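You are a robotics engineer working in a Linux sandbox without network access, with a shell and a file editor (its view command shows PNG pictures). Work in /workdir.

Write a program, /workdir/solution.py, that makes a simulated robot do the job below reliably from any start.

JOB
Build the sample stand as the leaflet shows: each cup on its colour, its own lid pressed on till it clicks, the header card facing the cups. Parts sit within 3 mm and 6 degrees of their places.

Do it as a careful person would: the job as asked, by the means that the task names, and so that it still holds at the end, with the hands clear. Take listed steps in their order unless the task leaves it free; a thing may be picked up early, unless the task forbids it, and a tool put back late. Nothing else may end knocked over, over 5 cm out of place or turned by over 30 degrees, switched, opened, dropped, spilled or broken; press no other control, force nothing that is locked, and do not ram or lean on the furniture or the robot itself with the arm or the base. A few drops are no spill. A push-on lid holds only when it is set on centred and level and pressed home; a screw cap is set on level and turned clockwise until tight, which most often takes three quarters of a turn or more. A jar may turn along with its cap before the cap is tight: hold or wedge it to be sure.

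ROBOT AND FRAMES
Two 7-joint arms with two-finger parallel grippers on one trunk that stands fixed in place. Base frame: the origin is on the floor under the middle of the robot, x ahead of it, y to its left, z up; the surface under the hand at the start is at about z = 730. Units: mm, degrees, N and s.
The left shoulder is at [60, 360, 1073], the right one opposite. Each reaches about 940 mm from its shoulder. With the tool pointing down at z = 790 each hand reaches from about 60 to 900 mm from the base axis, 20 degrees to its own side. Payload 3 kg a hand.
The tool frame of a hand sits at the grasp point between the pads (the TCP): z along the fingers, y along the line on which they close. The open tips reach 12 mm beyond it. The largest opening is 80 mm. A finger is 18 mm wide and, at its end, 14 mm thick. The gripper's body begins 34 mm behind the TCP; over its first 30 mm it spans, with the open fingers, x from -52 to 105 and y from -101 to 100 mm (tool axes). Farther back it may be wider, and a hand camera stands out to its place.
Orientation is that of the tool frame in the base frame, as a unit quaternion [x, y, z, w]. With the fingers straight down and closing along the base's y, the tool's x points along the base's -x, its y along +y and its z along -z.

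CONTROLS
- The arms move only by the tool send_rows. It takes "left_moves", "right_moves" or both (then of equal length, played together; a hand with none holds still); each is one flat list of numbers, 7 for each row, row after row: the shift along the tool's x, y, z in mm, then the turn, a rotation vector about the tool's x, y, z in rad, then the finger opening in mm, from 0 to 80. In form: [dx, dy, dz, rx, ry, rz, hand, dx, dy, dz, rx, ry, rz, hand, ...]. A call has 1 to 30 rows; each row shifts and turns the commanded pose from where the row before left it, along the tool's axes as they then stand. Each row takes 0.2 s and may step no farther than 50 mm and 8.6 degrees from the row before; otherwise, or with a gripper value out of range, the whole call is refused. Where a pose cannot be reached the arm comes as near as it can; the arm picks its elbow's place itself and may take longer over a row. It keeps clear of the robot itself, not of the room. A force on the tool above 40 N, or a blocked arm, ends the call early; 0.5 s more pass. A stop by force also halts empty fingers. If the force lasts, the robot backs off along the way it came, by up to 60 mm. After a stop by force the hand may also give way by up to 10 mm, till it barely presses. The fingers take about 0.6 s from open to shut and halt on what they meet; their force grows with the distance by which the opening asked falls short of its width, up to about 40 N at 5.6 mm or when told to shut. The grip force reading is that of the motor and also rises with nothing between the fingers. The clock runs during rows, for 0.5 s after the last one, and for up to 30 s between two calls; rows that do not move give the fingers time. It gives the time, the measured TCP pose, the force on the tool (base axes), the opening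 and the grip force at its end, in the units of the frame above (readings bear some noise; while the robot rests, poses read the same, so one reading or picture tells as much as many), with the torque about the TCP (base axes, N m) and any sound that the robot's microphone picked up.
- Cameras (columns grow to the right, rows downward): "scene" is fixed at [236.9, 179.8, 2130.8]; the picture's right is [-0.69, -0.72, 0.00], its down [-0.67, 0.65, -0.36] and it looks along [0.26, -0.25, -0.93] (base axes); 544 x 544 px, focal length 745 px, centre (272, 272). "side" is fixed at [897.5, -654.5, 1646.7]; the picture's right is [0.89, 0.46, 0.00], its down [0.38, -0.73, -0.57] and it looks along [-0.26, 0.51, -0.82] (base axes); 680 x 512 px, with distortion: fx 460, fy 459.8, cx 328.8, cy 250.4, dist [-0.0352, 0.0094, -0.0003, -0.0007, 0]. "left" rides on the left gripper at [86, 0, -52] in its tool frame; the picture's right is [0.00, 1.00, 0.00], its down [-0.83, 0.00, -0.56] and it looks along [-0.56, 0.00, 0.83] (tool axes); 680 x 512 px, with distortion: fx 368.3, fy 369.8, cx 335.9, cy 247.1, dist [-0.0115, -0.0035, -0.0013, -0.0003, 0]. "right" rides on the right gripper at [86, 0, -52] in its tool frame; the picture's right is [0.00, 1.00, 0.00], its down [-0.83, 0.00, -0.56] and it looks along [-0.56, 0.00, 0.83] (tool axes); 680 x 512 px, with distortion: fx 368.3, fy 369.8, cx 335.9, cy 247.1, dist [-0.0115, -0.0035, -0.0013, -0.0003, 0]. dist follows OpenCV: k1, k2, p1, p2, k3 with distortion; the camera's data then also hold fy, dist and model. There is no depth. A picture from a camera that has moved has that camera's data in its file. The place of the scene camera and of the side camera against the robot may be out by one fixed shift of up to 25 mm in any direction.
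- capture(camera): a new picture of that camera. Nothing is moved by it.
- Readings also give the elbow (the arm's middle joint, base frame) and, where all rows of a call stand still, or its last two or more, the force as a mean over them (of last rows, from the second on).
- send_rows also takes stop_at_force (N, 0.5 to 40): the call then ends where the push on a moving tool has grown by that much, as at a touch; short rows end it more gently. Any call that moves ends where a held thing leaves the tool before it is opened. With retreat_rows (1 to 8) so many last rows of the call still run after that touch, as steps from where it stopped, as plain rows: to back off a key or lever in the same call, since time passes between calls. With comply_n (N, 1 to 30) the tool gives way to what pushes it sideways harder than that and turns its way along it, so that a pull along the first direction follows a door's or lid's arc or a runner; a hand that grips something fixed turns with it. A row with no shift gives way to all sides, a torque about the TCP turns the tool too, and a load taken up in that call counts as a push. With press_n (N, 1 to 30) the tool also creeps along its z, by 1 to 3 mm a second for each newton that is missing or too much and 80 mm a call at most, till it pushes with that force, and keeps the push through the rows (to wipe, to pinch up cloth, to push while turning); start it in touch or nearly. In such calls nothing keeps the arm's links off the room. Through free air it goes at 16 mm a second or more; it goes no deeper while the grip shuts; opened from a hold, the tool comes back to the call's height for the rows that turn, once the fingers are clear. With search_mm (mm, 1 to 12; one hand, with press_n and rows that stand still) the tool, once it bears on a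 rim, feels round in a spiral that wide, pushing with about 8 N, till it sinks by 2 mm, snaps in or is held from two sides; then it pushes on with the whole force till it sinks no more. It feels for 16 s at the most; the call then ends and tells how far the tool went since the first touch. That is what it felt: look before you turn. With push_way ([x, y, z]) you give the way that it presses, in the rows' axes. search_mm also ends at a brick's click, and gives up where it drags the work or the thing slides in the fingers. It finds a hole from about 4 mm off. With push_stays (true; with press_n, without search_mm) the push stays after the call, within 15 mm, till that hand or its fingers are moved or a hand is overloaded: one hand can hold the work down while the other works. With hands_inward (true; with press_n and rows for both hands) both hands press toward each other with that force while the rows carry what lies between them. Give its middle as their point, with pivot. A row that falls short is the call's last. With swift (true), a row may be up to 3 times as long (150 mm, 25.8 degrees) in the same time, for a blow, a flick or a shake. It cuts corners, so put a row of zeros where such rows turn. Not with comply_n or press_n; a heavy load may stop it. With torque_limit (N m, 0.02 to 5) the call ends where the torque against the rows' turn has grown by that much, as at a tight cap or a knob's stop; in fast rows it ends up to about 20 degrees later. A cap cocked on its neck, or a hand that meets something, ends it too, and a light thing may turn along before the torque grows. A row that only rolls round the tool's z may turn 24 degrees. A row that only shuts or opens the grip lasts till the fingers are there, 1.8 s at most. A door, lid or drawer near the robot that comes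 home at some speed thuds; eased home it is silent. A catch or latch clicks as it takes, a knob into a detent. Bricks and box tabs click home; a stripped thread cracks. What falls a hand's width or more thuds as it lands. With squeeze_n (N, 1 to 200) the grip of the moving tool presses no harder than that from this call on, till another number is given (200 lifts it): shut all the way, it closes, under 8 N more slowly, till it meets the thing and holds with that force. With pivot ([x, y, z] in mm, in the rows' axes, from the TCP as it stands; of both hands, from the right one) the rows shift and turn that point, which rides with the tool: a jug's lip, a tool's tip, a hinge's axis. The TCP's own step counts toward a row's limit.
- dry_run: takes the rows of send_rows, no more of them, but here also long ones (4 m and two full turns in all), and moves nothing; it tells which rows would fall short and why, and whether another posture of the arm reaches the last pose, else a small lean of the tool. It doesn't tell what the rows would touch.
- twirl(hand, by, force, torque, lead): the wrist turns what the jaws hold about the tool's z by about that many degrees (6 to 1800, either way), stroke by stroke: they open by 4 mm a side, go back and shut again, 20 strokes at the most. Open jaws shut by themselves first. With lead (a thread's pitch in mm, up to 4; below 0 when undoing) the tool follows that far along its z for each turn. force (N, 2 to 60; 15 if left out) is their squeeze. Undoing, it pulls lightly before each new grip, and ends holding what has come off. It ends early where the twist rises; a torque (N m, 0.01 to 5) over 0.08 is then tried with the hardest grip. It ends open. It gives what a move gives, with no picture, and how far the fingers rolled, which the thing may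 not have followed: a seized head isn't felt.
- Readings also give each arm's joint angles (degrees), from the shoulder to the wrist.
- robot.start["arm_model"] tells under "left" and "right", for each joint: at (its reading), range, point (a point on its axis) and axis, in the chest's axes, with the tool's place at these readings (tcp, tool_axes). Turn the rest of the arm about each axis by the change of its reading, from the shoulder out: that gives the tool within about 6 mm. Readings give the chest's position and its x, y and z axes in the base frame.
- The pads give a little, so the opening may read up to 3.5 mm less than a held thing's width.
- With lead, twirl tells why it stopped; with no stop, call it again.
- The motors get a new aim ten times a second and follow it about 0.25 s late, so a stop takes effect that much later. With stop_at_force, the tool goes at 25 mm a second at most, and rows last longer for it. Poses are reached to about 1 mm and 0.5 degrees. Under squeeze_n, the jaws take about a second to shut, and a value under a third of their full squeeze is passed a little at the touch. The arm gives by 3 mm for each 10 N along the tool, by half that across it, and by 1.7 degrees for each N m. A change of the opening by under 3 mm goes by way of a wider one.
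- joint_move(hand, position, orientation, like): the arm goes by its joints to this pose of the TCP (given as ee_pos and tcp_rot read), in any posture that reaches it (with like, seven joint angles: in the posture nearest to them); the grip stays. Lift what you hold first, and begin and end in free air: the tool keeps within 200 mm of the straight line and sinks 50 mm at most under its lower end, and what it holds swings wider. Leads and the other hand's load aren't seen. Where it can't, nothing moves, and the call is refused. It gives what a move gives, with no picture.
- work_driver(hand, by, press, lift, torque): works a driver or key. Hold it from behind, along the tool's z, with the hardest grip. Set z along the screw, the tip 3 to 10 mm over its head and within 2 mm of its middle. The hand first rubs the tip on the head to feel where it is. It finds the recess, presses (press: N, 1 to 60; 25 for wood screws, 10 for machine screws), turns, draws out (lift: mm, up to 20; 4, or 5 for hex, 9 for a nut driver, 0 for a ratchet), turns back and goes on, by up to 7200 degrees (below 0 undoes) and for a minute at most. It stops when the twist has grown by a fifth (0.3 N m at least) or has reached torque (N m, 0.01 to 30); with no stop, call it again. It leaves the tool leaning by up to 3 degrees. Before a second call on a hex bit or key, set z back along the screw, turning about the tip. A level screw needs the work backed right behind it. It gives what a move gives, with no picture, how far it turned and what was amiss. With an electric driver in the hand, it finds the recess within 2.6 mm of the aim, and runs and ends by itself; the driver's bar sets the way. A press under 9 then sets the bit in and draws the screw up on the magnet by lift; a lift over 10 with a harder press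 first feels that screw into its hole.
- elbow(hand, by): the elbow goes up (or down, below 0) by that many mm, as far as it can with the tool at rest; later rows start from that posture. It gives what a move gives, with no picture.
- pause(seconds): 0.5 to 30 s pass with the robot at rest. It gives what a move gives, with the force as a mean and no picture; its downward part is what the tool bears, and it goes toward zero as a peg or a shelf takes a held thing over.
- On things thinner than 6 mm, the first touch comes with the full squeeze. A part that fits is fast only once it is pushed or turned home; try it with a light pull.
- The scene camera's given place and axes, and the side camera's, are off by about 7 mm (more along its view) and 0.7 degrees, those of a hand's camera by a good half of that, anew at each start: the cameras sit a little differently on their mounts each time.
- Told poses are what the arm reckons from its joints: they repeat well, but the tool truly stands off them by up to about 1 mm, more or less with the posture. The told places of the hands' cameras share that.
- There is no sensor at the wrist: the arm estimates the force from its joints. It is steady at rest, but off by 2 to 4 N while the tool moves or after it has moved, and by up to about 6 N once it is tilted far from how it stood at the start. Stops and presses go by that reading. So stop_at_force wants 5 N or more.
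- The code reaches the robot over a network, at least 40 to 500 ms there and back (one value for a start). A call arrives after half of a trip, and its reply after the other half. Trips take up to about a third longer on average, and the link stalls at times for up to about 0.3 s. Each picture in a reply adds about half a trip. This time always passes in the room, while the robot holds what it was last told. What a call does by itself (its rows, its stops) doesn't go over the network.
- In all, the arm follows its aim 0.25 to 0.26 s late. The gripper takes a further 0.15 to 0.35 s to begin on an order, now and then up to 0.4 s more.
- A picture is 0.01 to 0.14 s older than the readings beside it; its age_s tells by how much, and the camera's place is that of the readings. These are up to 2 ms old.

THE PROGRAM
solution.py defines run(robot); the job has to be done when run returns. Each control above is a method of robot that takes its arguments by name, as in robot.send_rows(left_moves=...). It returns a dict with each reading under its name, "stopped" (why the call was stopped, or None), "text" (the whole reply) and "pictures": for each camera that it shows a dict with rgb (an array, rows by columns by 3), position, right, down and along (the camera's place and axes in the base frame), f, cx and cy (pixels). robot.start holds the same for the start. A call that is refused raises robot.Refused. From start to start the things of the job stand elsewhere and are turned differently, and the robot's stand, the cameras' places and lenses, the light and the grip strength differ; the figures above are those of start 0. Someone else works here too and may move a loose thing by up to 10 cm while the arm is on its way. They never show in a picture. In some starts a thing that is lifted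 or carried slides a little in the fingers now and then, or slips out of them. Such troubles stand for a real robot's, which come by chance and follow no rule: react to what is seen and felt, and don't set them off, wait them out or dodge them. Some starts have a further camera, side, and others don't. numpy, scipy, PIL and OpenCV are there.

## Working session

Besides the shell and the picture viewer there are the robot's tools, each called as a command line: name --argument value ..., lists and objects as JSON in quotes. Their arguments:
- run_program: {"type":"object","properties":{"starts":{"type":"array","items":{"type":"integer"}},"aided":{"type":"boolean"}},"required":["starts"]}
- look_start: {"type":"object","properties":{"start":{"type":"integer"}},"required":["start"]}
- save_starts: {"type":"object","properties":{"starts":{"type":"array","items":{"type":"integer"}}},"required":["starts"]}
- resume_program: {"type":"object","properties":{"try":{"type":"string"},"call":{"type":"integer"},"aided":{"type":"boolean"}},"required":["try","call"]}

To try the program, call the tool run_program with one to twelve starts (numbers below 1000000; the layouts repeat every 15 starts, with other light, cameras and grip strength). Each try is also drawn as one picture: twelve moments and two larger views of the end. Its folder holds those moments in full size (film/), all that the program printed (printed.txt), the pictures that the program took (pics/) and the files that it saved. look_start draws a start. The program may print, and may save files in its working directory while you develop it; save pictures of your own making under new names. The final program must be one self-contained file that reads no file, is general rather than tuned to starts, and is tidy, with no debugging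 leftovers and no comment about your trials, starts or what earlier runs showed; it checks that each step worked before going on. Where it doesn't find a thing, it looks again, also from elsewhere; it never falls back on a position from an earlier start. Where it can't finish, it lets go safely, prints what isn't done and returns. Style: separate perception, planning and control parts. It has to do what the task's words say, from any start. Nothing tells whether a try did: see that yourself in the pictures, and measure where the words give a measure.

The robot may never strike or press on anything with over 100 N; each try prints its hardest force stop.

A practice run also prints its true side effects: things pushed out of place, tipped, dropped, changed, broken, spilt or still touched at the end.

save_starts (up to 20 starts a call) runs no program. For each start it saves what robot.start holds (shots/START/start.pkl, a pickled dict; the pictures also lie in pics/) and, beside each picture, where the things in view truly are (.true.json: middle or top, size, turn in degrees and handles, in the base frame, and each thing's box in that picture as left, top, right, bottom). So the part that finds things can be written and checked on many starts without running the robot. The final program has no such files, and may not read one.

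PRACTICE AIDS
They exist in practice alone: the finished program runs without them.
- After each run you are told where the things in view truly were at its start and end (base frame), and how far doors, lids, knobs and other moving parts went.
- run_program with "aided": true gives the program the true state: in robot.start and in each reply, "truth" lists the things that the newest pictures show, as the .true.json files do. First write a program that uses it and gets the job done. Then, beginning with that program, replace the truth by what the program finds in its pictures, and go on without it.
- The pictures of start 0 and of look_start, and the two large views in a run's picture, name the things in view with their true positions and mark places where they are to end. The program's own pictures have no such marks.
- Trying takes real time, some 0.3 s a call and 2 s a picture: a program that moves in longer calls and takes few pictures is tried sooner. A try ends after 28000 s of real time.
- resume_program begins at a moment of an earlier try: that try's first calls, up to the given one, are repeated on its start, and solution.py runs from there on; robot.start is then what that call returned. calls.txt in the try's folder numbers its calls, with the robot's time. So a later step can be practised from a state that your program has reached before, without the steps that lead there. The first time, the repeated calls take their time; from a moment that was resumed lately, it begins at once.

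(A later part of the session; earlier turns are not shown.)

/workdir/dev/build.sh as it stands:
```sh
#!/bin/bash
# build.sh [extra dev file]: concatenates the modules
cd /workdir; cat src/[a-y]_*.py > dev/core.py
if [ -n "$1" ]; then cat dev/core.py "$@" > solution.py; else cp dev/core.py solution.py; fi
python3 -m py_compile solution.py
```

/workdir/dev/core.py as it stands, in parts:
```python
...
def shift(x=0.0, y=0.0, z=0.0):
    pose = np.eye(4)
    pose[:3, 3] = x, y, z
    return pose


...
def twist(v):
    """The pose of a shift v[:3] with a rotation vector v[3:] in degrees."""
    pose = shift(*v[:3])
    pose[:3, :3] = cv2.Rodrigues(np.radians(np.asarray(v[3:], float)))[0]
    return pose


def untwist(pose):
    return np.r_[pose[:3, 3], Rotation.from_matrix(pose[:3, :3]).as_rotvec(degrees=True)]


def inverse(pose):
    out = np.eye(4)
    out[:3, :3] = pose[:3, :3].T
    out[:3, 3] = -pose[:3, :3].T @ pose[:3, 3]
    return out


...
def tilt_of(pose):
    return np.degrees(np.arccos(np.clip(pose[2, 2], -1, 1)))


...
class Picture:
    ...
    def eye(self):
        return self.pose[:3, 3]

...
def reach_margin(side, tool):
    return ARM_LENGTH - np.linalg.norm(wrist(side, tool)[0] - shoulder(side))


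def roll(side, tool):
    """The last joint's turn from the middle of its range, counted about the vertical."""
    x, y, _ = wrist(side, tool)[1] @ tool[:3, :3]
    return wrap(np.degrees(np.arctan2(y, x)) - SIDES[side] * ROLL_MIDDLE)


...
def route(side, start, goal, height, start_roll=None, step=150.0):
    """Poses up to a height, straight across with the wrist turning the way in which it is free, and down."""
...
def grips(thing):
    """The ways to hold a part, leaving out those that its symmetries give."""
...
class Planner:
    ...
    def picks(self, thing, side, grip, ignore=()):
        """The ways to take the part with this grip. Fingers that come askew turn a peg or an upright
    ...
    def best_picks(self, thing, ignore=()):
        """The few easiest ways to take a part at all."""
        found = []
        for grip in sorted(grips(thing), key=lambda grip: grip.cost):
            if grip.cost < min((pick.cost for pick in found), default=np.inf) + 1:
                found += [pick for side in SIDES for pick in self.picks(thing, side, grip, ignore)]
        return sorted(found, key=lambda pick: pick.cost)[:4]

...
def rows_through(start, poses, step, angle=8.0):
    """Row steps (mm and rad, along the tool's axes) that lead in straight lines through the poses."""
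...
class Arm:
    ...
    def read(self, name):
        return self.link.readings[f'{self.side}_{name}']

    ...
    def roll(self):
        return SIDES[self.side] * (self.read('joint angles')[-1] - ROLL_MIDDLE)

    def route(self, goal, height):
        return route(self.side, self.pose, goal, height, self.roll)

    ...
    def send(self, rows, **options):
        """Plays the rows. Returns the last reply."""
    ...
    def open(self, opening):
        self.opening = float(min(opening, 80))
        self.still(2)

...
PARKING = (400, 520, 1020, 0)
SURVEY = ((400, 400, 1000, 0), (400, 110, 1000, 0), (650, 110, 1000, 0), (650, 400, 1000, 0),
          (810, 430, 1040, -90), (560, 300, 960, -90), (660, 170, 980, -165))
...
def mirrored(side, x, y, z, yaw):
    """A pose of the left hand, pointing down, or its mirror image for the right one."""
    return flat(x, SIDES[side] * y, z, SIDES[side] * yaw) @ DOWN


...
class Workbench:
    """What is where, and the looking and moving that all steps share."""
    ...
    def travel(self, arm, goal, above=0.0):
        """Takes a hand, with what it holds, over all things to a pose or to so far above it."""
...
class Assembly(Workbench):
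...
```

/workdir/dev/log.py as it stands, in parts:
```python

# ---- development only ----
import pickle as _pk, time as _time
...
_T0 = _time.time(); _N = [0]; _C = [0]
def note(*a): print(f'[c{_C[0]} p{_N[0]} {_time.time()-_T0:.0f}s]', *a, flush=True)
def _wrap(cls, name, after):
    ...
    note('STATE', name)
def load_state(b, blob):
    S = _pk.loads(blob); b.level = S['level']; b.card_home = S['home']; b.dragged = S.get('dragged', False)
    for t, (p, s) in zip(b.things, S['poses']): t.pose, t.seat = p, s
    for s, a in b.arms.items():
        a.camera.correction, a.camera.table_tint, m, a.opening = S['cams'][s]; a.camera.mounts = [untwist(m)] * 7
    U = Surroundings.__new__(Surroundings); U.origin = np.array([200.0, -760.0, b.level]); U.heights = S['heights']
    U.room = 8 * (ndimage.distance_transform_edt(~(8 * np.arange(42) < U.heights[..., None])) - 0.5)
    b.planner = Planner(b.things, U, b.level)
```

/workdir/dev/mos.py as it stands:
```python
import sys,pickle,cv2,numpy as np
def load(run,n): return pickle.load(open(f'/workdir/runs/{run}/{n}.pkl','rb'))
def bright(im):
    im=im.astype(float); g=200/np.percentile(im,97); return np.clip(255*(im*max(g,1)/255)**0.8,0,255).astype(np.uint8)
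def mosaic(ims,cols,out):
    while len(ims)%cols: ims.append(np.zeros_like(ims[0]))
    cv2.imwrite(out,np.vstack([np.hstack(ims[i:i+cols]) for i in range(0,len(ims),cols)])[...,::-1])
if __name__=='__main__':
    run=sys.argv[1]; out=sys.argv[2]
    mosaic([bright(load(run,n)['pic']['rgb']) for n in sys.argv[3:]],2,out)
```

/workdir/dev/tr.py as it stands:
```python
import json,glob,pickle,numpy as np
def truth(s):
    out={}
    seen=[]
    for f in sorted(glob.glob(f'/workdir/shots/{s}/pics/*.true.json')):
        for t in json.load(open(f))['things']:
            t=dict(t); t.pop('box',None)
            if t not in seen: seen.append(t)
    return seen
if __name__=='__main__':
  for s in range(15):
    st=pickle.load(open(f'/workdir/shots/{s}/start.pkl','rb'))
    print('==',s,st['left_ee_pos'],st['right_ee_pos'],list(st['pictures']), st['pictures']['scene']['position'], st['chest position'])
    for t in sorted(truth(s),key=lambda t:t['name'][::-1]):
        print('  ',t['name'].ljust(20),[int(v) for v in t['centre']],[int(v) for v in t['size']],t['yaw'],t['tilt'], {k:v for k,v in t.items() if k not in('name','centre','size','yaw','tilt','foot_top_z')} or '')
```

```bash
cd /workdir; for r in runs/025*; do sed "s/^/${r##*start} /" $r/out.txt; done | sort -k2,2 -s
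```

```text
1 F1 yellow slip 0 0.5(1.2|2.1) 0.5(0.7|1.2) 0.5(1.3|1.1) 0.5(0.9|2.2) 0.5(1.2|1.3) 0.5(1.2|1.3) 0.5(1.3|1.5)
1 F1 green slip 1 1.1(0.6|2.1) 1.1(1.2|1.2) 1.1(1.4|1.2) 1.1(1.1|2.1) 1.1(1.3|1.3) 1.1(0.9|1.3) 1.1(1.8|1.7)
1 F1 blue slip 1 2.8(0.8|2.4) 2.8(1.0|1.2) 2.8(0.5|1.2) 2.8(1.3|2.1) 2.8(1.5|1.3) 2.8(1.2|1.3) 2.8(1.0|1.5)
1 F1 black slip 0 4.5(2.4|2.9)! 4.5(1.3|1.2) 4.5(1.4|1.1) 4.5(1.6|2.2) 4.5(0.9|1.3) 4.5(1.3|1.3) 4.5(0.9|1.5)
20 F1 yellow slip -0 4.1(1.2|3.1) 3.9(2.0|1.1) 3.9(1.2|1.2) 3.9(2.4|2.1) 3.9(1.1|1.2) 3.9(1.6|1.2) 3.9(2.0|1.4)
20 F1 green slip 1 1.2(1.0|2.5) 1.5(0.9|1.1) 1.5(0.5|1.1) 1.5(0.9|2.1) 1.5(0.7|1.2) 1.5(0.8|1.4) 1.5(0.7|1.4)
20 F1 blue slip -0 0.0(0.9|2.0) 0.0(1.1|1.2) 0.0(0.6|1.1) 0.0(1.6|2.1) 0.0(1.3|1.2) 0.0(1.5|1.2) 0.0(1.3|1.4)
20 F1 black slip -20 56.0(2.7|5.6) 56.0(2.9|1.2) 56.0(3.2|1.1) 56.0(3.3|2.1) 56.0(3.0|1.4) 56.0(2.7|1.2) 56.0(3.3|1.4)
27 F1 yellow slip -1 2.8(2.7|2.4) 3.0(2.3|1.0) 3.2(1.2|1.1) 3.0(1.7|2.0) 2.8(2.0|1.3) 2.8(1.7|1.1) 2.8(2.0|1.3)
27 F1 green slip -0 1.7(5.8|3.0)! 5.3(4.7|1.0) 5.3(2.3|1.1) 5.4(2.3|2.1) 5.4(1.8|1.2) 5.4(2.3|1.1) 5.4(2.2|1.3)
27 F1 red slip -19 5.0(1.8|2.9) 5.0(2.0|1.1) 5.0(1.9|1.0) 5.0(2.1|2.1) 14.0(0.0|2.5)! 31.8(0.0|1.2) 49.6(0.1|1.3)
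3 F1 green slip 0 2.1(0.7|2.0) 2.1(0.6|1.1) 2.1(0.7|1.1) 2.1(1.3|2.1) 2.1(1.5|1.2) 2.1(1.0|1.3) 2.1(0.9|1.3)
3 F1 red slip 0 0.6(1.0|1.8) 0.6(1.4|1.0) 0.6(1.1|1.1) 0.6(0.4|2.1) 0.6(1.6|1.2) 0.6(1.6|1.2) 0.6(1.4|1.3)
3 F1 blue slip 0 1.5(1.6|2.6) 1.1(0.8|1.1) 1.5(1.2|1.3) 1.5(1.5|2.1) 1.5(1.1|1.2) 1.5(1.1|1.2) 1.5(1.2|1.3)
3 F1 black slip -1 2.4(1.1|2.4) 2.4(0.6|1.1) 2.4(1.0|1.1) 2.4(1.4|2.1) 2.4(1.2|1.1) 2.4(1.1|1.3) 2.4(1.0|1.3)
5 F1 yellow slip 1 2.8(0.7|2.2) 2.8(1.2|1.1) 2.8(1.4|1.1) 2.8(0.9|2.0) 2.8(1.6|1.2) 2.8(1.0|1.2) 2.8(1.3|1.3)
5 F1 green slip -20 3.2(1.4|2.9) 3.5(1.3|1.0) 3.5(1.3|1.1) 3.5(1.1|2.1) 7.1(0.0|1.9)! 24.0(0.0|1.2) 45.4(25.5|1.3)
5 F1 blue slip 1 1.3(1.4|1.7) 1.3(1.4|1.1) 1.3(0.7|1.1) 1.3(1.4|2.0) 1.3(1.4|1.2) 1.3(1.1|1.3) 1.3(1.2|1.3)
5 F1 black slip -20 2.9(0.5|2.7) 4.2(11.7|1.0) 7.5(3.1|1.1) 7.5(3.0|2.1) 6.8(5.1|1.7) 15.1(0.1|0.8)! 32.6(1.1|1.3)
8 F1 yellow slip -0 1.2(0.8|2.0) 1.2(0.7|1.2) 1.2(0.9|1.2) 1.2(1.0|2.3) 1.2(1.5|1.3) 1.2(1.1|1.3) 1.2(0.1|1.7)
8 F1 green slip -20 36.0(0.0|5.7) 45.4(23.2|1.3) 45.4(23.0|1.2) 45.4(22.5|2.2) 45.4(22.6|1.4) 45.4(23.1|1.3) 45.4(22.4|1.7)
8 F1 blue slip 0 0.1(0.7|2.5) 0.1(0.8|1.2) 0.1(0.3|1.3) 0.1(1.0|2.2) 0.1(0.5|1.3) 0.1(0.8|1.4) 0.1(0.7|1.6)
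8 F1 black slip -0 3.0(0.6|2.1) 3.0(0.8|1.2) 3.0(1.1|1.3) 3.0(0.6|2.2) 3.0(1.6|1.3) 3.0(1.0|1.3) 3.0(0.5|1.7)
1 P4/1 yellow slip 0 1.6(0.8|2.0) 1.6(0.9|1.2) 1.6(0.8|1.2) 1.6(1.0|2.1) 1.6(0.7|1.3) 1.6(1.3|1.3) 1.6(1.2|1.5)
1 P4/1 green slip 0 2.6(1.0|2.6) 2.6(1.2|1.2) 2.6(1.1|1.1) 2.6(1.5|2.2) 2.6(1.0|1.3) 2.6(1.3|1.3) 2.6(1.0|1.5)
1 P4/1 blue slip -0 3.8(1.2|3.4)! 3.8(2.1|1.1) 3.8(1.2|1.2) 3.8(1.3|2.2) 3.8(1.2|1.2) 3.8(1.3|1.3) 3.8(1.6|1.6)
1 P4/1 black slip 1 2.7(1.4|2.3) 2.7(1.3|1.1) 2.7(0.5|1.2) 2.7(1.1|2.2) 2.7(1.4|1.3) 2.7(1.1|1.2) 2.7(1.1|1.6)
20 P4/1 yellow slip -1 1.3(0.7|2.5)! 3.9(0.6|1.2) 3.6(0.8|1.1) 3.6(1.4|2.1) 3.4(1.2|1.2) 3.6(1.5|1.2) 3.6(1.6|1.5)
20 P4/1 green slip 0 0.2(0.9|1.7) 0.2(1.5|1.1) 0.2(0.2|1.1) 0.2(0.5|2.1) 0.2(0.6|1.2) 0.2(0.8|1.3) 0.2(0.9|1.4)
20 P4/1 blue slip -0 1.6(1.2|2.0) 1.6(1.0|1.1) 1.6(1.2|1.1) 1.6(1.7|2.2) 1.6(1.4|1.2) 1.6(1.6|1.2) 1.6(0.8|1.5)
20 P4/1 black slip -20 4.3(0.1|3.1) 4.3(0.2|1.1) 4.3(0.1|1.2) 4.3(0.0|2.1) 4.3(0.1|1.3) 4.3(0.1|1.2) 4.3(0.1|1.4)
27 P4/1 yellow slip 1 3.4(1.1|2.9)! 3.5(1.1|1.0) 3.5(1.4|1.1) 3.5(0.9|2.1) 3.5(1.3|1.1) 3.5(1.2|1.4) 3.5(1.0|1.3)
27 P4/1 green slip -0 3.1(0.1|3.4) 2.7(6.4|1.0) 5.4(1.7|1.1) 3.3(1.3|2.0) 3.3(1.7|1.2) 3.3(1.0|1.2) 3.3(0.6|1.3)
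27 P4/1 red slip 0 39.4(0.0|5.6) 39.4(0.0|1.1) 39.4(0.0|1.0) 39.4(0.2|2.1) 39.4(0.0|1.1) 39.4(0.1|1.2) 39.4(0.0|1.5)
27 P4/1 blue slip -8 42.0(0.0|5.6) 42.0(0.0|1.0) 42.0(0.1|1.1) 42.0(0.0|2.0) 42.0(0.0|1.2) 42.0(0.1|1.2) 42.0(0.0|1.3)
3 P4/1 green slip 1 2.1(0.9|2.0) 2.1(1.1|1.1) 2.1(1.1|1.1) 2.1(1.1|2.3) 2.1(0.8|1.2) 2.1(1.2|1.2) 2.1(1.2|1.3)
3 P4/1 red slip -0 1.0(1.2|2.0) 1.0(1.3|1.1) 1.0(1.4|1.1) 1.0(1.0|2.1) 1.0(0.9|1.1) 1.0(1.3|1.3) 1.0(0.9|1.3)
3 P4/1 blue slip -0 1.1(6.1|2.3)! 4.9(3.6|1.1) 3.8(1.4|1.1) 3.8(0.9|2.0) 3.8(1.0|1.2) 3.8(0.8|1.2) 3.4(0.9|1.4)
3 P4/1 black slip -0 1.7(1.0|1.8) 1.7(1.2|1.1) 1.7(1.0|1.1) 1.7(0.8|2.1) 1.7(1.3|1.2) 1.7(1.0|1.2) 1.7(1.0|1.3)
5 P4/1 yellow slip -0 2.5(0.7|2.6) 2.5(1.4|1.1) 2.5(0.8|1.0) 2.5(0.6|2.1) 2.5(1.1|1.2) 2.5(1.2|1.2) 2.5(1.4|1.3)
5 P4/1 green slip -12 4.8(0.1|2.7) 4.8(0.1|1.1) 4.8(0.1|1.1) 4.8(0.1|2.0) 4.8(0.1|1.2) 4.8(0.1|1.2) 4.8(0.1|1.1)
5 P4/1 blue slip -0 3.0(0.4|2.9) 3.0(1.4|1.0) 3.0(1.7|1.1) 3.0(1.2|2.1) 3.0(1.2|1.1) 3.0(0.9|1.2) 3.0(1.1|1.3)
5 P4/1 black slip 0 0.6(1.3|2.0) 0.6(1.1|1.1) 0.6(1.3|1.0) 0.6(1.4|2.1) 0.6(1.3|1.2) 0.6(1.6|1.2) 0.6(0.8|1.3)
8 P4/1 yellow slip 0 3.4(1.6|2.1) 3.2(2.0|1.3) 3.2(1.9|1.2) 3.2(1.7|2.2) 3.2(2.0|1.3) 3.2(1.9|1.4) 3.2(2.0|1.8)
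8 P4/1 green slip -20 2.6(0.1|3.9) 3.6(0.1|1.3) 3.6(0.0|1.2) 3.6(0.0|2.2) 3.6(0.0|1.3) 3.6(0.0|1.4) 3.6(0.1|1.6)
8 P4/1 blue slip 0 0.8(1.1|2.3) 0.8(1.1|1.3) 0.8(1.2|1.2) 0.8(0.7|2.2) 0.8(1.1|1.3) 0.8(1.0|1.4) 0.8(0.7|1.6)
8 P4/1 black slip 0 3.1(7.6|1.7) 1.3(0.0|1.2) 3.6(2.1|1.2) 3.8(0.7|2.2) 3.8(0.9|1.4) 3.8(1.6|1.3) 3.8(1.3|1.7)
1 P7/1 yellow slip 0 0.8(1.0|3.1) 0.8(1.1|1.1) 0.8(0.5|1.2) 0.8(1.0|2.2) 0.8(1.2|1.3) 0.8(1.3|1.3) 0.8(1.3|1.5)
1 P7/1 green slip 0 2.9(1.0|2.5) 2.9(1.5|1.2) 2.9(1.3|1.2) 2.9(1.4|2.1) 2.6(1.2|1.4) 2.9(1.5|1.4) 2.6(1.4|1.5)
1 P7/1 blue slip -1 4.6(2.0|2.6) 4.9(1.3|1.2) 4.9(1.9|1.2) 4.9(1.8|2.1) 4.9(2.1|1.3) 4.9(1.9|1.3) 4.9(1.9|1.6)
1 P7/1 black slip -1 2.7(1.4|2.3) 2.7(1.0|1.1) 2.7(0.8|1.2) 2.7(1.1|2.2) 2.7(1.7|1.2) 2.7(1.1|1.3) 2.7(1.3|1.6)
20 P7/1 yellow slip -0 1.5(0.7|2.0) 1.5(1.6|1.1) 1.5(1.5|1.2) 1.5(1.9|2.1) 1.5(1.2|1.3) 1.5(0.9|1.2) 1.5(0.6|1.4)
20 P7/1 green slip 1 0.7(0.8|2.2) 0.7(1.3|1.2) 0.7(1.6|1.1) 0.7(1.6|2.1) 0.7(1.1|1.2) 0.7(1.4|1.3) 0.7(1.3|1.4)
20 P7/1 blue slip -0 0.8(1.5|2.0) 0.8(1.1|1.2) 0.8(1.4|1.1) 0.8(0.8|2.1) 0.8(0.7|1.2) 0.8(1.8|1.2) 0.8(1.1|1.5)
20 P7/1 black slip -20 8.7(0.1|2.4) 8.7(0.0|1.2) 8.7(0.1|1.1) 8.7(0.0|2.1) 8.7(0.0|1.2) 8.7(0.1|1.3) 8.7(0.1|1.4)
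27 P7/1 yellow slip -1 -7.6(0.1|3.7)! 3.2(4.3|1.0) 4.8(7.9|1.1) 5.0(1.8|2.0) 5.0(1.9|1.2) 5.0(2.1|1.2) 5.0(2.0|1.3)
27 P7/1 green slip -0 5.1(7.0|2.7) 4.5(1.3|1.0) 4.5(1.8|1.1) 4.5(1.8|2.0) 4.5(1.4|1.2) 4.5(1.5|1.2) 4.5(1.5|1.3)
27 P7/1 red slip 0 39.4(0.1|5.6) 39.4(0.1|1.1) 39.4(0.1|1.1) 39.4(0.1|2.0) 39.4(0.1|1.2) 39.4(0.0|1.1) 39.4(0.1|1.3)
3 P7/1 green slip -0 3.2(1.4|2.3) 3.2(1.6|1.1) 3.2(1.4|1.1) 3.2(0.9|2.1) 3.2(1.3|1.2) 3.2(1.0|1.2) 3.2(1.2|1.3)
3 P7/1 red slip 1 1.0(2.0|2.0) 1.0(0.8|1.1) 1.0(1.2|1.1) 1.0(0.5|2.1) 1.0(1.2|1.2) 1.0(1.4|1.1) 1.0(0.9|1.4)
3 P7/1 blue slip -0 1.1(0.9|2.0) 1.1(1.4|1.1) 1.1(0.8|1.1) 1.1(0.9|2.1) 1.1(1.1|1.2) 1.1(1.0|1.2) 1.1(1.2|1.3)
3 P7/1 black slip -1 2.8(1.6|2.2) 2.8(1.4|1.1) 2.8(0.7|1.1) 2.8(1.0|2.1) 2.8(1.5|1.2) 2.8(0.9|1.2) 2.8(1.4|1.3)
5 P7/1 yellow slip -1 4.2(0.7|3.2) 5.2(0.2|1.1) 3.5(0.2|1.0) 6.2(2.7|2.1) 6.2(2.4|0.8)! 6.2(2.2|1.1) 6.2(2.5|0.9)
5 P7/1 green slip -0 1.8(0.5|1.8) 1.8(1.0|1.1) 1.8(0.7|1.0) 1.8(1.3|2.1) 1.8(1.5|1.2) 1.8(0.8|1.2) 1.5(1.4|1.3)
5 P7/1 blue slip 0 2.6(1.5|2.6) 2.6(1.2|1.1) 2.6(0.8|1.0) 2.6(1.0|2.1) 2.6(1.3|1.2) 2.6(1.1|1.2) 2.6(1.1|1.3)
5 P7/1 black slip 1 1.2(1.4|1.8) 1.2(0.8|1.0) 1.2(1.6|1.1) 1.2(1.1|2.1) 1.2(0.9|1.2) 1.2(0.8|1.2) 1.2(0.7|1.3)
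8 P7/1 yellow slip -1 3.2(1.3|2.5) 3.2(1.4|1.3) 3.2(1.9|1.2) 3.1(2.0|2.2) 3.1(1.6|1.4) 3.1(2.6|1.3) 3.1(1.6|1.7)
8 P7/1 green slip -20 6.8(0.0|2.6) 6.8(0.1|1.2) 6.8(0.1|1.2) 6.8(0.0|2.3) 6.8(0.1|1.3) 6.8(0.0|1.3) 6.8(0.0|1.7)
8 P7/1 blue slip -1 2.8(0.9|3.7) 2.8(0.9|1.2) 2.8(0.8|1.2) 2.8(1.1|2.2) 2.8(0.5|1.4) 2.8(1.3|1.3) 2.8(0.8|1.7)
8 P7/1 black slip -1 4.7(3.0|3.3) 8.4(0.1|1.3) 7.7(1.8|1.2) 7.7(1.5|2.2) 7.7(1.6|1.3) 7.7(2.3|1.4) 7.7(1.7|1.6)
```

```bash
cd /workdir; grep -n "shut" runs/023_start9/printed.txt runs/023_start7/printed.txt | head -12; sed -n 74,80p runs/023_start9/calls.txt; cd dev; python3 view.py 023_start9 23 48
```

```text
runs/023_start9/printed.txt:23:[c39 p15 131s]   shut 21.8 21.0
runs/023_start9/printed.txt:41:[c57 p19 181s]   shut 17.8 20.7
runs/023_start9/printed.txt:59:[c75 p23 224s]   shut 21.6 20.7
runs/023_start7/printed.txt:23:[c39 p15 128s]   shut 21.7 26.8
runs/023_start7/printed.txt:41:[c59 p19 174s]   shut 17.8 25.9
runs/023_start7/printed.txt:59:[c76 p23 213s]   shut 21.0 43.9
runs/023_start7/printed.txt:77:[c96 p27 260s]   shut 8.4 21.2
runs/023_start7/printed.txt:95:[c115 p31 301s]   shut 53.2 17.5
runs/023_start7/printed.txt:104:[c128 p33 332s]   shut 4.5 26.6
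runs/023_start7/printed.txt:111:[c142 p35 368s]   shut 55.6 17.1
74 151.4 s send_rows
75 153.0 s send_rows
76 154.6 s send_rows
77 157.2 s send_rows
78 158.8 s send_rows
79 160.5 s send_rows
80 164.5 s send_rows
```

View /tmp/v.png

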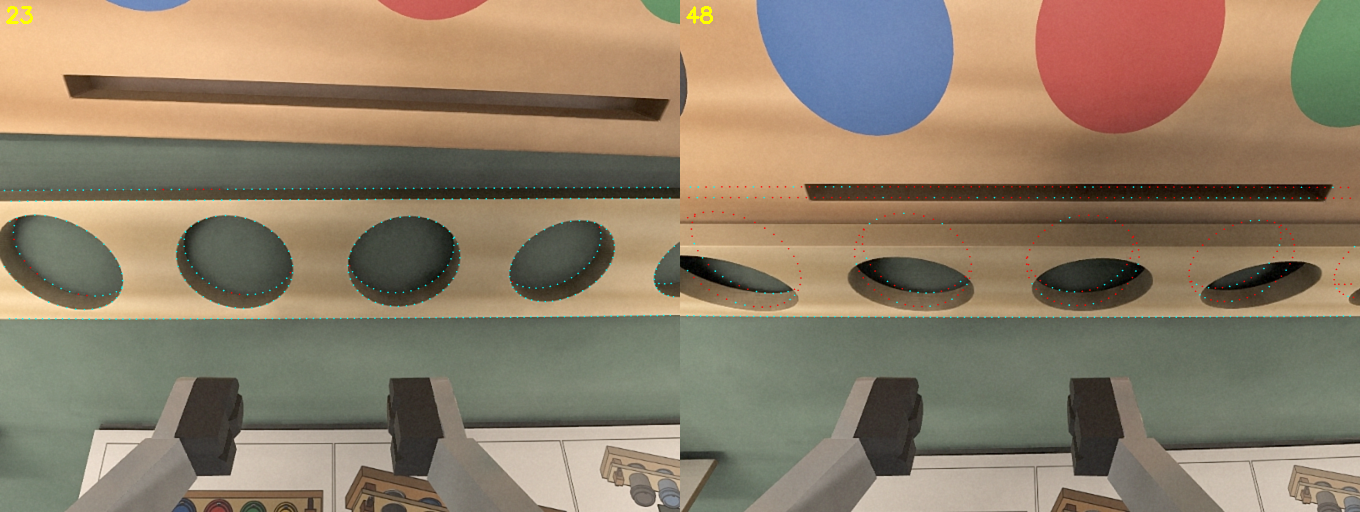

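```bash
cd /workdir/dev; cat data.py | head -40; ls; python3 - <<'EOF'
import pickle, numpy as np
S=pickle.load(open('/workdir/shots/4/start.pkl','rb'))
import pprint; pprint.pprint(S['arm_model']['right'], width=200, compact=True)
print(S['right_joint angles'])
EOF
sed -n '150,156p' ../runs/023_start4/calls.txt; grep -n "c15[0-9]" ../runs/023_start4/printed.txt | cut -c1-250
```

```text
from core import *
import pickle,glob,os
from tr import truth
from mos import load,bright,mosaic
np.set_printoptions(precision=2,suppress=True,linewidth=200)
STARTS=[0,1,2,3,4,6,7,10,11,14]
def survey(s):
    cams={h:Camera() for h in('left','right')}; pics=[]
    for h in('right','left'):
        for i in range(7):
            d=load(f'006_start{s}',f'{h}{i}'); L=d['last']
            tool=shift(*L[h+'_ee_pos']); tool[:3,:3]=Rotation.from_quat(L[h+'_tcp_rot']).as_matrix()
            p=Picture(d['pic'],cams[h],tool,L[h+'_width']); p.name=f'{h}{i}'; pics.append(p)
    return cams,pics
def true_things(s):
    out=[]
    for t in truth(s%15):
        w=t['name'].split(); kind={'base':'base','shelf':'shelf','upright':'upright','peg':'peg','card':'card','cup':'cup','lid':'lid'}[w[-1]]
        out.append((kind,w[0] if kind in('cup','lid') else None,flat(*t['centre'][:2],730+(6.1 if kind=='card' else 0),t['yaw'])))
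    return out
def overlay(p,items,scale=2):
    im=cv2.resize(bright(p.rgb),None,fx=scale,fy=scale,interpolation=cv2.INTER_CUBIC)
    for shape,pose,*oth in items:
        o=Outline(p,shape,pose,oth[0] if oth else ())
        if len(o)<1: continue
        m=o.match(pose,2)
        for u,h in zip(o.place(pose)[1],m.hit): cv2.circle(im,tuple(((u+.5)*scale*4-2).astype(int)),4,(0,255,255) if h else (255,0,0),-1,cv2.LINE_AA,2)
    return im
def kit():
    return [Thing('base',base_shape()),Thing('shelf',shelf_shape()),Thing('card',card_shape())]+[Thing('cup',cup_shape(c),c) for c in COLOURS]+[Thing('upright',upright_shape()) for _ in 'ab']+[Thing('lid',lid_shape(c),c) for c in COLOURS]+[Thing('peg',peg_shape()) for _ in 'ab']
def solved(s):
    cams,pics=survey(s); S=pickle.load(open(f'/workdir/dev/S{s}.pkl','rb')); things=kit()
    for h,c in cams.items(): c.correction=S['cams'][h]; learn_table_tint(c,[p for p in pics if p.camera is c],730)
    for t,p in zip(things,S['poses']): t.pose=p
    return cams,pics,things,S['level']
def crop(p,shape,pose,others=(),size=60,scale=3,spots=True):
    im=overlay(p,[(shape,pose,others)],scale)
    if spots:
      for tint,sp,w in shape.patches:
        sp=sp[~shape.hides(sp,apply(inverse(pose),p.eye),-.4)]; u,_=p.project(apply(pose,sp)); ok=(lookup(p.tints,u)&BIT[tint]>0)==w
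S0.pkl
S1.pkl
S10.pkl
S11.pkl
S14.pkl
S2.pkl
S3.pkl
S4.pkl
S6.pkl
S7.pkl
U11.pkl
U4.pkl
U6.pkl
U7.pkl
X8.pkl
a.png
b.png
b.py
blob.py
build.sh
c.png
colstat.py
core.py
d.png
data.py
dimfit.py
dims.py
e1.py
ed.py
lib0.py
log.py
m0.png
m1.png
mos.py
o1.txt
o2.txt
ov
rect.py
t1.py
t10.py
t11.py
t12.py
t13.py
t14.py
t15.py
t2.py
t3.py
t4.py
t5.py
t6.py
t6s.py
t7.py
t8.py
t9.py
tr.py
view.py
x1.py
x2.py
x2b.py
x3.py
x4.py
x5.py
{'at': [0.58, -8.07, 4.77, 135.42, 0.85, 52.61, 4.79],
 'axis': [[0.0, 0.0, 1.0], [-0.0102, 0.9999, 0.0], [-0.1403, -0.0014, 0.9901], [-0.0925, 0.9956, -0.0117], [0.7919, 0.0665, -0.607], [-0.0836, 0.9965, 0.0], [0.0002, 0.0001, -1.0]],
 'point': [[60.0, -360.0, 0.0], [60.0, -360.0, 0.0], [15.7, -360.4, 312.9], [97.0, -352.8, 324.4], [450.9, -321.8, 156.9], [450.9, -321.8, 156.9], [538.6, -314.5, 49.9]],
 'range': [[-164.0, 164.0], [-99.0, 99.0], [-164.0, 164.0], [6.0, 174.0], [-164.0, 164.0], [-33.0, 179.0], [-209.0, 119.0]],
 'slides': [False, False, False, False, False, False, False],
 'tcp': [538.6, -314.5, -50.1],
 'tool_axes': [[-1.0, -0.0002, -0.0002], [-0.0002, 1.0, 0.0001], [0.0002, 0.0001, -1.0]]}
[0.6, -8.1, 4.8, 135.4, 0.8, 52.6, 4.8]
150 288.9 s send_rows
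151 289.1 s capture
152 290.8 s send_rows
153 293.9 s send_rows
154 296.0 s send_rows
155 296.9 s send_rows
156 298.5 s send_rows
113:[c151 p36 404s]   hand peg agree 0.72/18 moved [ 0.3  -0.01  0.27  0.   -0.07  0.01]
114:[c151 p36 404s]     width 8.2
116:[c153 p36 412s]   send_rows {} right hand out of reach, approached as far as the arm can: row 11 (row 11: the arm is stretched; short by 2.0 mm and 7.0 degrees)
117:[c155 p36 416s]   send_rows {'stop_at_force': 5} right hand out of reach, approached as far as the arm can: row 1 (row 1: the arm is stretched; short by 4.0 mm and 0.0 degrees)
118:[c155 p36 416s]   feel short 78.15 F [1.1 0.9 3. ]
```

```bash
cd /workdir/dev; cat > ik.py <<'EOF'
from core import *
import pickle
from scipy.optimize import least_squares
np.set_printoptions(precision=1,suppress=True,linewidth=200)
S=pickle.load(open('/workdir/shots/4/start.pkl','rb')); M=S['arm_model']
def fk(side,q):
    m=M[side]; T=np.eye(4)
    for a,p,q0,qi in zip(m['axis'],m['point'],m['at'],q):
        T=T@shift(*p)@twist([0,0,0,*(np.array(a)*(qi-q0))])@shift(*-np.array(p))
    E=shift(*m['tcp']); E[:3,:3]=np.array(m['tool_axes']).T
    return shift(z=1073)@T@E
def ik(side,goal,q0):
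    lo,hi=np.array(M[side]['range']).T
    f=lambda q: np.r_[untwist(inverse(goal)@fk(side,q))*[1,1,1,3,3,3],(q-q0)*1e-3]
    r=least_squares(f,np.clip(q0,lo+.1,hi-.1),bounds=(lo,hi)); return r.x,np.linalg.norm(r.fun[:6])
def follow(side,q,poses,step=30):
    T=fk(side,q)
    for g in poses:
        v=untwist(inverse(T)@g); n=int(max(np.linalg.norm(v[:3])/step,np.linalg.norm(v[3:])/8))+1
        for i in range(1,n+1):
            P=T@twist(v*i/n); q,e=ik(side,P,q)
        T=g; print(g[:3,3],'lean',round(180-tilt_of(g)),'margin',round(reach_margin(side,g)),'roll',round(roll(side,g)),'q',q,'err',round(e,1))
    return q
EOF
cat > t16.py <<'EOF'
from ik import *
import sys
sys.argv=['']
exec(open('log.py').read().split('# ---- development only ----')[1].split('def note')[0])
src=open('log.py').read(); exec(src[src.index('def load_state'):])
class R: start={}
b=Assembly(R()); load_state(b,open('/workdir/runs/023_start4/state_188.pkl','rb').read())
peg=[p for p in b.pegs if p.seat is None][0]; print(peg.pose)
for g in grips(peg):
    for p in b.planner.picks(peg,'right',g):
        if p.cost<16: print(round(p.cost,1),p.tool[:3,3],'axis',p.tool[:3,2]*100,'lean',round(180-tilt_of(p.tool)),'roll',round(roll('right',p.tool)),'margin',round(reach_margin('right',p.tool)),g.width)
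p=b.planner.best_picks(peg)[0]
park=mirrored('right',*PARKING); q,e=ik('right',park,np.array(M['right']['at']))
follow('right',q,route('right',park,p.tool,945,None,60))
EOF
python3 t16.py; python3 -c "
import pickle;print(pickle.load(open('/workdir/shots/4/start.pkl','rb'))['arm_model']['left']['range'])"
```

```text
[[  -0.87   -0.5     0.    909.74]
 [   0.5    -0.87    0.   -280.28]
 [  -0.      0.      1.    729.79]
 [   0.      0.      0.      1.  ]]
13.9 [ 903.76 -290.68  744.85] axis [ 28.65  18.69 -93.97] lean 20 roll -11 margin 0 8.8
13.0 [ 898.28 -300.22  744.85] axis [ 25.37  22.94 -93.97] lean 20 roll 0 margin 1 8.8
16.0 [ 898.28 -300.22  745.31] axis [ 29.47  36.54 -88.29] lean 28 roll -165 margin 6 8.8
15.3 [ 909.74 -280.28  745.47] axis [ 35.1   43.53 -82.9 ] lean 34 roll -162 margin 1 8.8
14.7 [ 903.76 -290.68  745.47] axis [ 35.1   43.53 -82.9 ] lean 34 roll -161 margin 7 8.8
12.6 [ 898.28 -300.22  745.47] axis [ 27.86  48.48 -82.9 ] lean 34 roll -151 margin 1 8.8
15.0 [ 909.74 -280.28  745.48] axis [ 39.5   48.99 -77.71] lean 39 roll -158 margin 6 8.8
14.6 [ 903.76 -290.68  745.48] axis [ 39.5   48.99 -77.71] lean 39 roll -157 margin 11 8.8
13.0 [ 898.28 -300.22  745.48] axis [ 31.36  54.56 -77.71] lean 39 roll -148 margin 4 8.8
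15.9 [ 898.28 -300.22  745.38] axis [ 34.61  60.23 -71.93] lean 44 roll -144 margin 7 8.8
[ 400. -520. 1020.] lean 0 margin 393 roll -20 q [-12.36 -27.38 -12.85 153.67  -7.32  53.34 -19.42] err 0.0
[ 449.83 -498.02 1012.5 ] lean 3 margin 349 roll -37 q [-10.72 -17.22  -8.59 145.59  -3.28  54.89  -4.91] err 0.0
[ 499.66 -476.04 1005.  ] lean 7 margin 301 roll -54 q [ -9.22  -7.58  -5.97 136.35   0.83  57.84   8.36] err 0.0
[ 549.48 -454.07  997.5 ] lean 10 margin 253 roll -70 q [ -7.84   1.52  -4.53 126.46   5.38  61.26  20.56] err 0.0
[ 599.31 -432.09  990.  ] lean 14 margin 207 roll -85 q [ -6.7   10.1   -3.72 116.33  10.45  64.43  32.04] err 0.0
[ 649.14 -410.11  982.5 ] lean 17 margin 166 roll -99 q [ -5.86  18.21  -3.14 106.24  15.87  66.77  43.19] err 0.0
[ 698.97 -388.13  975.  ] lean 20 margin 130 roll -113 q [-5.2  25.89 -2.59 96.4  21.4  67.78 54.29] err 0.0
[ 748.8  -366.15  967.5 ] lean 24 margin 99 roll -125 q [-4.53 33.26 -2.01 86.86 26.7  67.11 65.47] err 0.0
[ 798.62 -344.18  960.  ] lean 27 margin 72 roll -137 q [-3.58 40.56 -1.47 77.36 31.46 64.68 76.77] err 0.0
[ 848.45 -322.2   952.5 ] lean 31 margin 47 roll -148 q [-2.13 48.3  -1.18 67.1  35.27 60.77 88.41] err 0.0
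[ 898.28 -300.22  945.  ] lean 34 margin 22 roll -159 q [ -0.09  57.81  -1.49  53.78  37.5   56.42 101.24] err 0.0
[ 898.28 -300.22  745.47] lean 34 margin 1 roll -151 q [-0.86 85.83  1.2  31.57 37.24 51.11 97.97] err 0.0
[[-164.0, 164.0], [-99.0, 99.0], [-164.0, 164.0], [6.0, 174.0], [-164.0, 164.0], [-33.0, 179.0], [-209.0, 119.0]]
```

```bash
cd /workdir/dev; cat >> t16.py <<'EOF'
print(repr(untwist(p.tool).round(3).tolist()))
EOF
python3 t16.py | tail -1; cat > e2.py <<'EOF'
def run(robot):
    np.set_printoptions(precision=0, suppress=True, linewidth=200)
    b = Workbench(robot); arm = b.arms['right']; b.park(b.arms['left']); f = open('out.txt', 'w')
    goal = shift(z=60) @ twist(GOAL)
    def show(tag, r=None):
        print(tag, arm.pose[:3, 3], 'lean', round(180 - tilt_of(arm.pose)), 'roll', round(roll('right', arm.pose)), round(arm.roll), 'margin', round(reach_margin('right', arm.pose)), np.array(arm.read('joint angles')), np.array(arm.read('elbow')), 'SHORT' if r and 'out of reach' in r['text'] else '', file=f, flush=True)
    for start in (SURVEY[-1], PARKING):
        b.travel(arm, mirrored('right', *start)); show('start')
        for pose in route('right', arm.pose, shift(z=100) @ goal, 1000, arm.roll, 90):
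            show('  ', arm.send(rows_through(arm.pose, [pose], 45)))
        b.park(arm); show('park')
EOF
sed -i "1i GOAL = $(python3 t16.py | tail -1)" e2.py; cd ..; dev/build.sh dev/e2.py
```

```text
[898.279, -300.221, 745.475, -136.517, -79.004, -41.738]
```

run_program --starts '[4]' --aided true

```text
start 4: the program ran to its end; ended at 47 s after 26 calls; force stops 0; side effects: none; picture: runs/026_start4/film.png
truly, at the start (base frame, mm): sample stand base middle [554.0, -31.0, 741.0], turned -77.0 degrees; holed shelf middle [694.0, -24.0, 734.0], turned -89.0 degrees; wooden upright middle [775.0, 190.0, 758.0], turned 165.0 degrees; dark cross peg middle [924.0, -240.0, 734.0], turned -70.0 degrees; wooden upright middle [769.0, 56.0, 758.0], turned -55.0 degrees; dark cross peg middle [915.0, -295.0, 734.0], turned 114.0 degrees; header card middle [834.0, -326.0, 793.0], turned -99.0 degrees; yellow sample cup middle [659.0, 331.0, 751.0], turned -125.0 degrees; green sample cup middle [507.0, 230.0, 753.0], turned 137.0 degrees; red sample cup middle [773.0, 330.0, 755.0], turned -23.0 degrees; blue sample cup middle [657.0, 254.0, 758.0], turned -7.0 degrees; black sample cup middle [376.0, 185.0, 762.0], turned -126.0 degrees; yellow cup lid middle [519.0, -290.0, 737.0], turned -89.0 degrees; green cup lid middle [585.0, -410.0, 737.0], turned -19.0 degrees; red cup lid middle [618.0, -302.0, 737.0], turned 36.0 degrees; blue cup lid middle [790.0, -86.0, 737.0], turned -1.0 degrees
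truly, at the end (base frame, mm): sample stand base middle [554.0, -31.0, 741.0], turned -77.0 degrees; holed shelf middle [694.0, -24.0, 734.0], turned -89.0 degrees; wooden upright middle [775.0, 190.0, 758.0], turned 165.0 degrees; dark cross peg middle [924.0, -240.0, 734.0], turned -70.0 degrees; wooden upright middle [769.0, 56.0, 758.0], turned -55.0 degrees; dark cross peg middle [915.0, -295.0, 734.0], turned 114.0 degrees; header card middle [834.0, -326.0, 793.0], turned -99.0 degrees; yellow sample cup middle [659.0, 331.0, 751.0], turned -125.0 degrees; green sample cup middle [507.0, 230.0, 753.0], turned 137.0 degrees; red sample cup middle [773.0, 330.0, 755.0], turned -23.0 degrees; blue sample cup middle [657.0, 254.0, 758.0], turned -7.0 degrees; black sample cup middle [376.0, 185.0, 762.0], turned -126.0 degrees; yellow cup lid middle [519.0, -290.0, 737.0], turned -89.0 degrees; green cup lid middle [585.0, -410.0, 737.0], turned -19.0 degrees; red cup lid middle [618.0, -302.0, 737.0], turned 36.0 degrees; blue cup lid middle [790.0, -86.0, 737.0], turned -1.0 degrees
```

```bash
cd /workdir; cat runs/026*/out.txt
```

```text
start [ 660. -170.  979.] lean 0 roll 102 98 margin 165 [   3.   20.   16.  106.   -7.   55. -143.] [ 241. -328. 1343.] 
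   [ 660. -170. 1000.] lean 0 roll 102 98 margin 161 [   2.   18.   17.  105.   -6.   57. -143.] [ 234. -329. 1348.] 
   [ 684. -183. 1001.] lean 3 roll 75 70 margin 148 [   6.   21.   12.  102.   -9.   57. -115.] [ 244. -324. 1340.] 
   [ 708. -196.  999.] lean 7 roll 48 42 margin 124 [ 10.  25.   6.  95. -11.  61. -86.] [ 262. -314. 1326.] 
   [ 732. -209. 1000.] lean 10 roll 21 16 margin 85 [ 14.  32.   2.  83. -10.  70. -61.] [ 288. -302. 1299.] 
   [ 754. -221. 1000.] lean 14 roll -5 -8 margin 42 [ 15.  41.  -3.  66.  -6.  84. -37.] [ 322. -293. 1256.] 
   [ 779. -236. 1000.] lean 17 roll -32 -32 margin 0 [ 12.  64.  -5.  26.   2. 107. -13.] [ 375. -301. 1138.] 
   [ 778. -236. 1000.] lean 17 roll -32 -32 margin -1 [ 12.  64.  -5.  26.   2. 107. -13.] [ 375. -301. 1138.] SHORT
   [ 778. -236. 1000.] lean 17 roll -33 -33 margin -1 [ 12.  64.  -5.  26.   2. 107. -12.] [ 375. -301. 1138.] SHORT
   [ 778. -238.  999.] lean 17 roll -34 -34 margin 0 [ 12.  64.  -5.  27.   2. 107. -11.] [ 374. -302. 1141.] SHORT
   [ 777. -238.  999.] lean 17 roll -35 -34 margin -1 [ 12.  63.  -5.  27.   2. 107. -11.] [ 374. -302. 1141.] SHORT
   [ 778. -238.  999.] lean 17 roll -35 -35 margin 0 [ 12.  64.  -5.  25.   2. 107. -10.] [ 375. -303. 1136.] SHORT
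   [ 777. -239.  997.] lean 17 roll -37 -36 margin -1 [ 11.  64.  -4.  27.   3. 107.  -9.] [ 375. -305. 1141.] SHORT
park [ 401. -521. 1020.] lean 0 roll -20 -28 margin 392 [ -8. -28. -18. 154. -10.  53. -17.] [ -21. -375. 1389.] 
start [ 399. -520. 1019.] lean 0 roll -19 -28 margin 394 [ -8. -28. -18. 154. -10.  54. -17.] [ -22. -374. 1389.] 
   [ 400. -520. 1019.] lean 0 roll -20 -28 margin 393 [ -8. -28. -18. 154. -10.  54. -17.] [ -22. -374. 1389.] 
   [ 471. -490. 1017.] lean 5 roll -45 -47 margin 326 [ -5. -14. -12. 141.  -3.  57.   2.] [  60. -378. 1399.] 
   [ 542. -457. 1014.] lean 10 roll -67 -64 margin 253 [ -3.  -1. -10. 127.   4.  64.  19.] [ 137. -378. 1390.] 
   [ 614. -426. 1011.] lean 14 roll -89 -80 margin 188 [ -2.  11.  -8. 112.  12.  68.  35.] [ 200. -377. 1367.] 
   [ 684. -394. 1009.] lean 19 roll -109 -96 margin 132 [-1. 22. -8. 97. 21. 72. 51.] [ 254. -375. 1336.] 
   [ 756. -364. 1005.] lean 24 roll -128 -113 margin 87 [-1. 32. -7. 83. 29. 72. 68.] [ 299. -374. 1295.] 
   [ 827. -331. 1003.] lean 29 roll -145 -130 margin 52 [-0. 42. -6. 69. 36. 68. 85.] [ 334. -369. 1251.] 
   [ 899. -301. 1000.] lean 34 roll -162 -149 margin 18 [  2.  55.  -6.  51.  40.  62. 104.] [ 367. -360. 1186.] 
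   [ 898. -299.  905.] lean 34 roll -158 -144 margin 23 [ 2. 61. -4. 54. 41. 54. 98.] [ 376. -357. 1155.] 
park [ 400. -521. 1021.] lean 0 roll -20 -28 margin 393 [ -7. -28. -18. 154. -11.  54. -17.] [ -23. -375. 1389.] 
```

```bash
cd /workdir/dev; python3 view.py 023_start5 36 37 63 64
```

```text
(no output)
```

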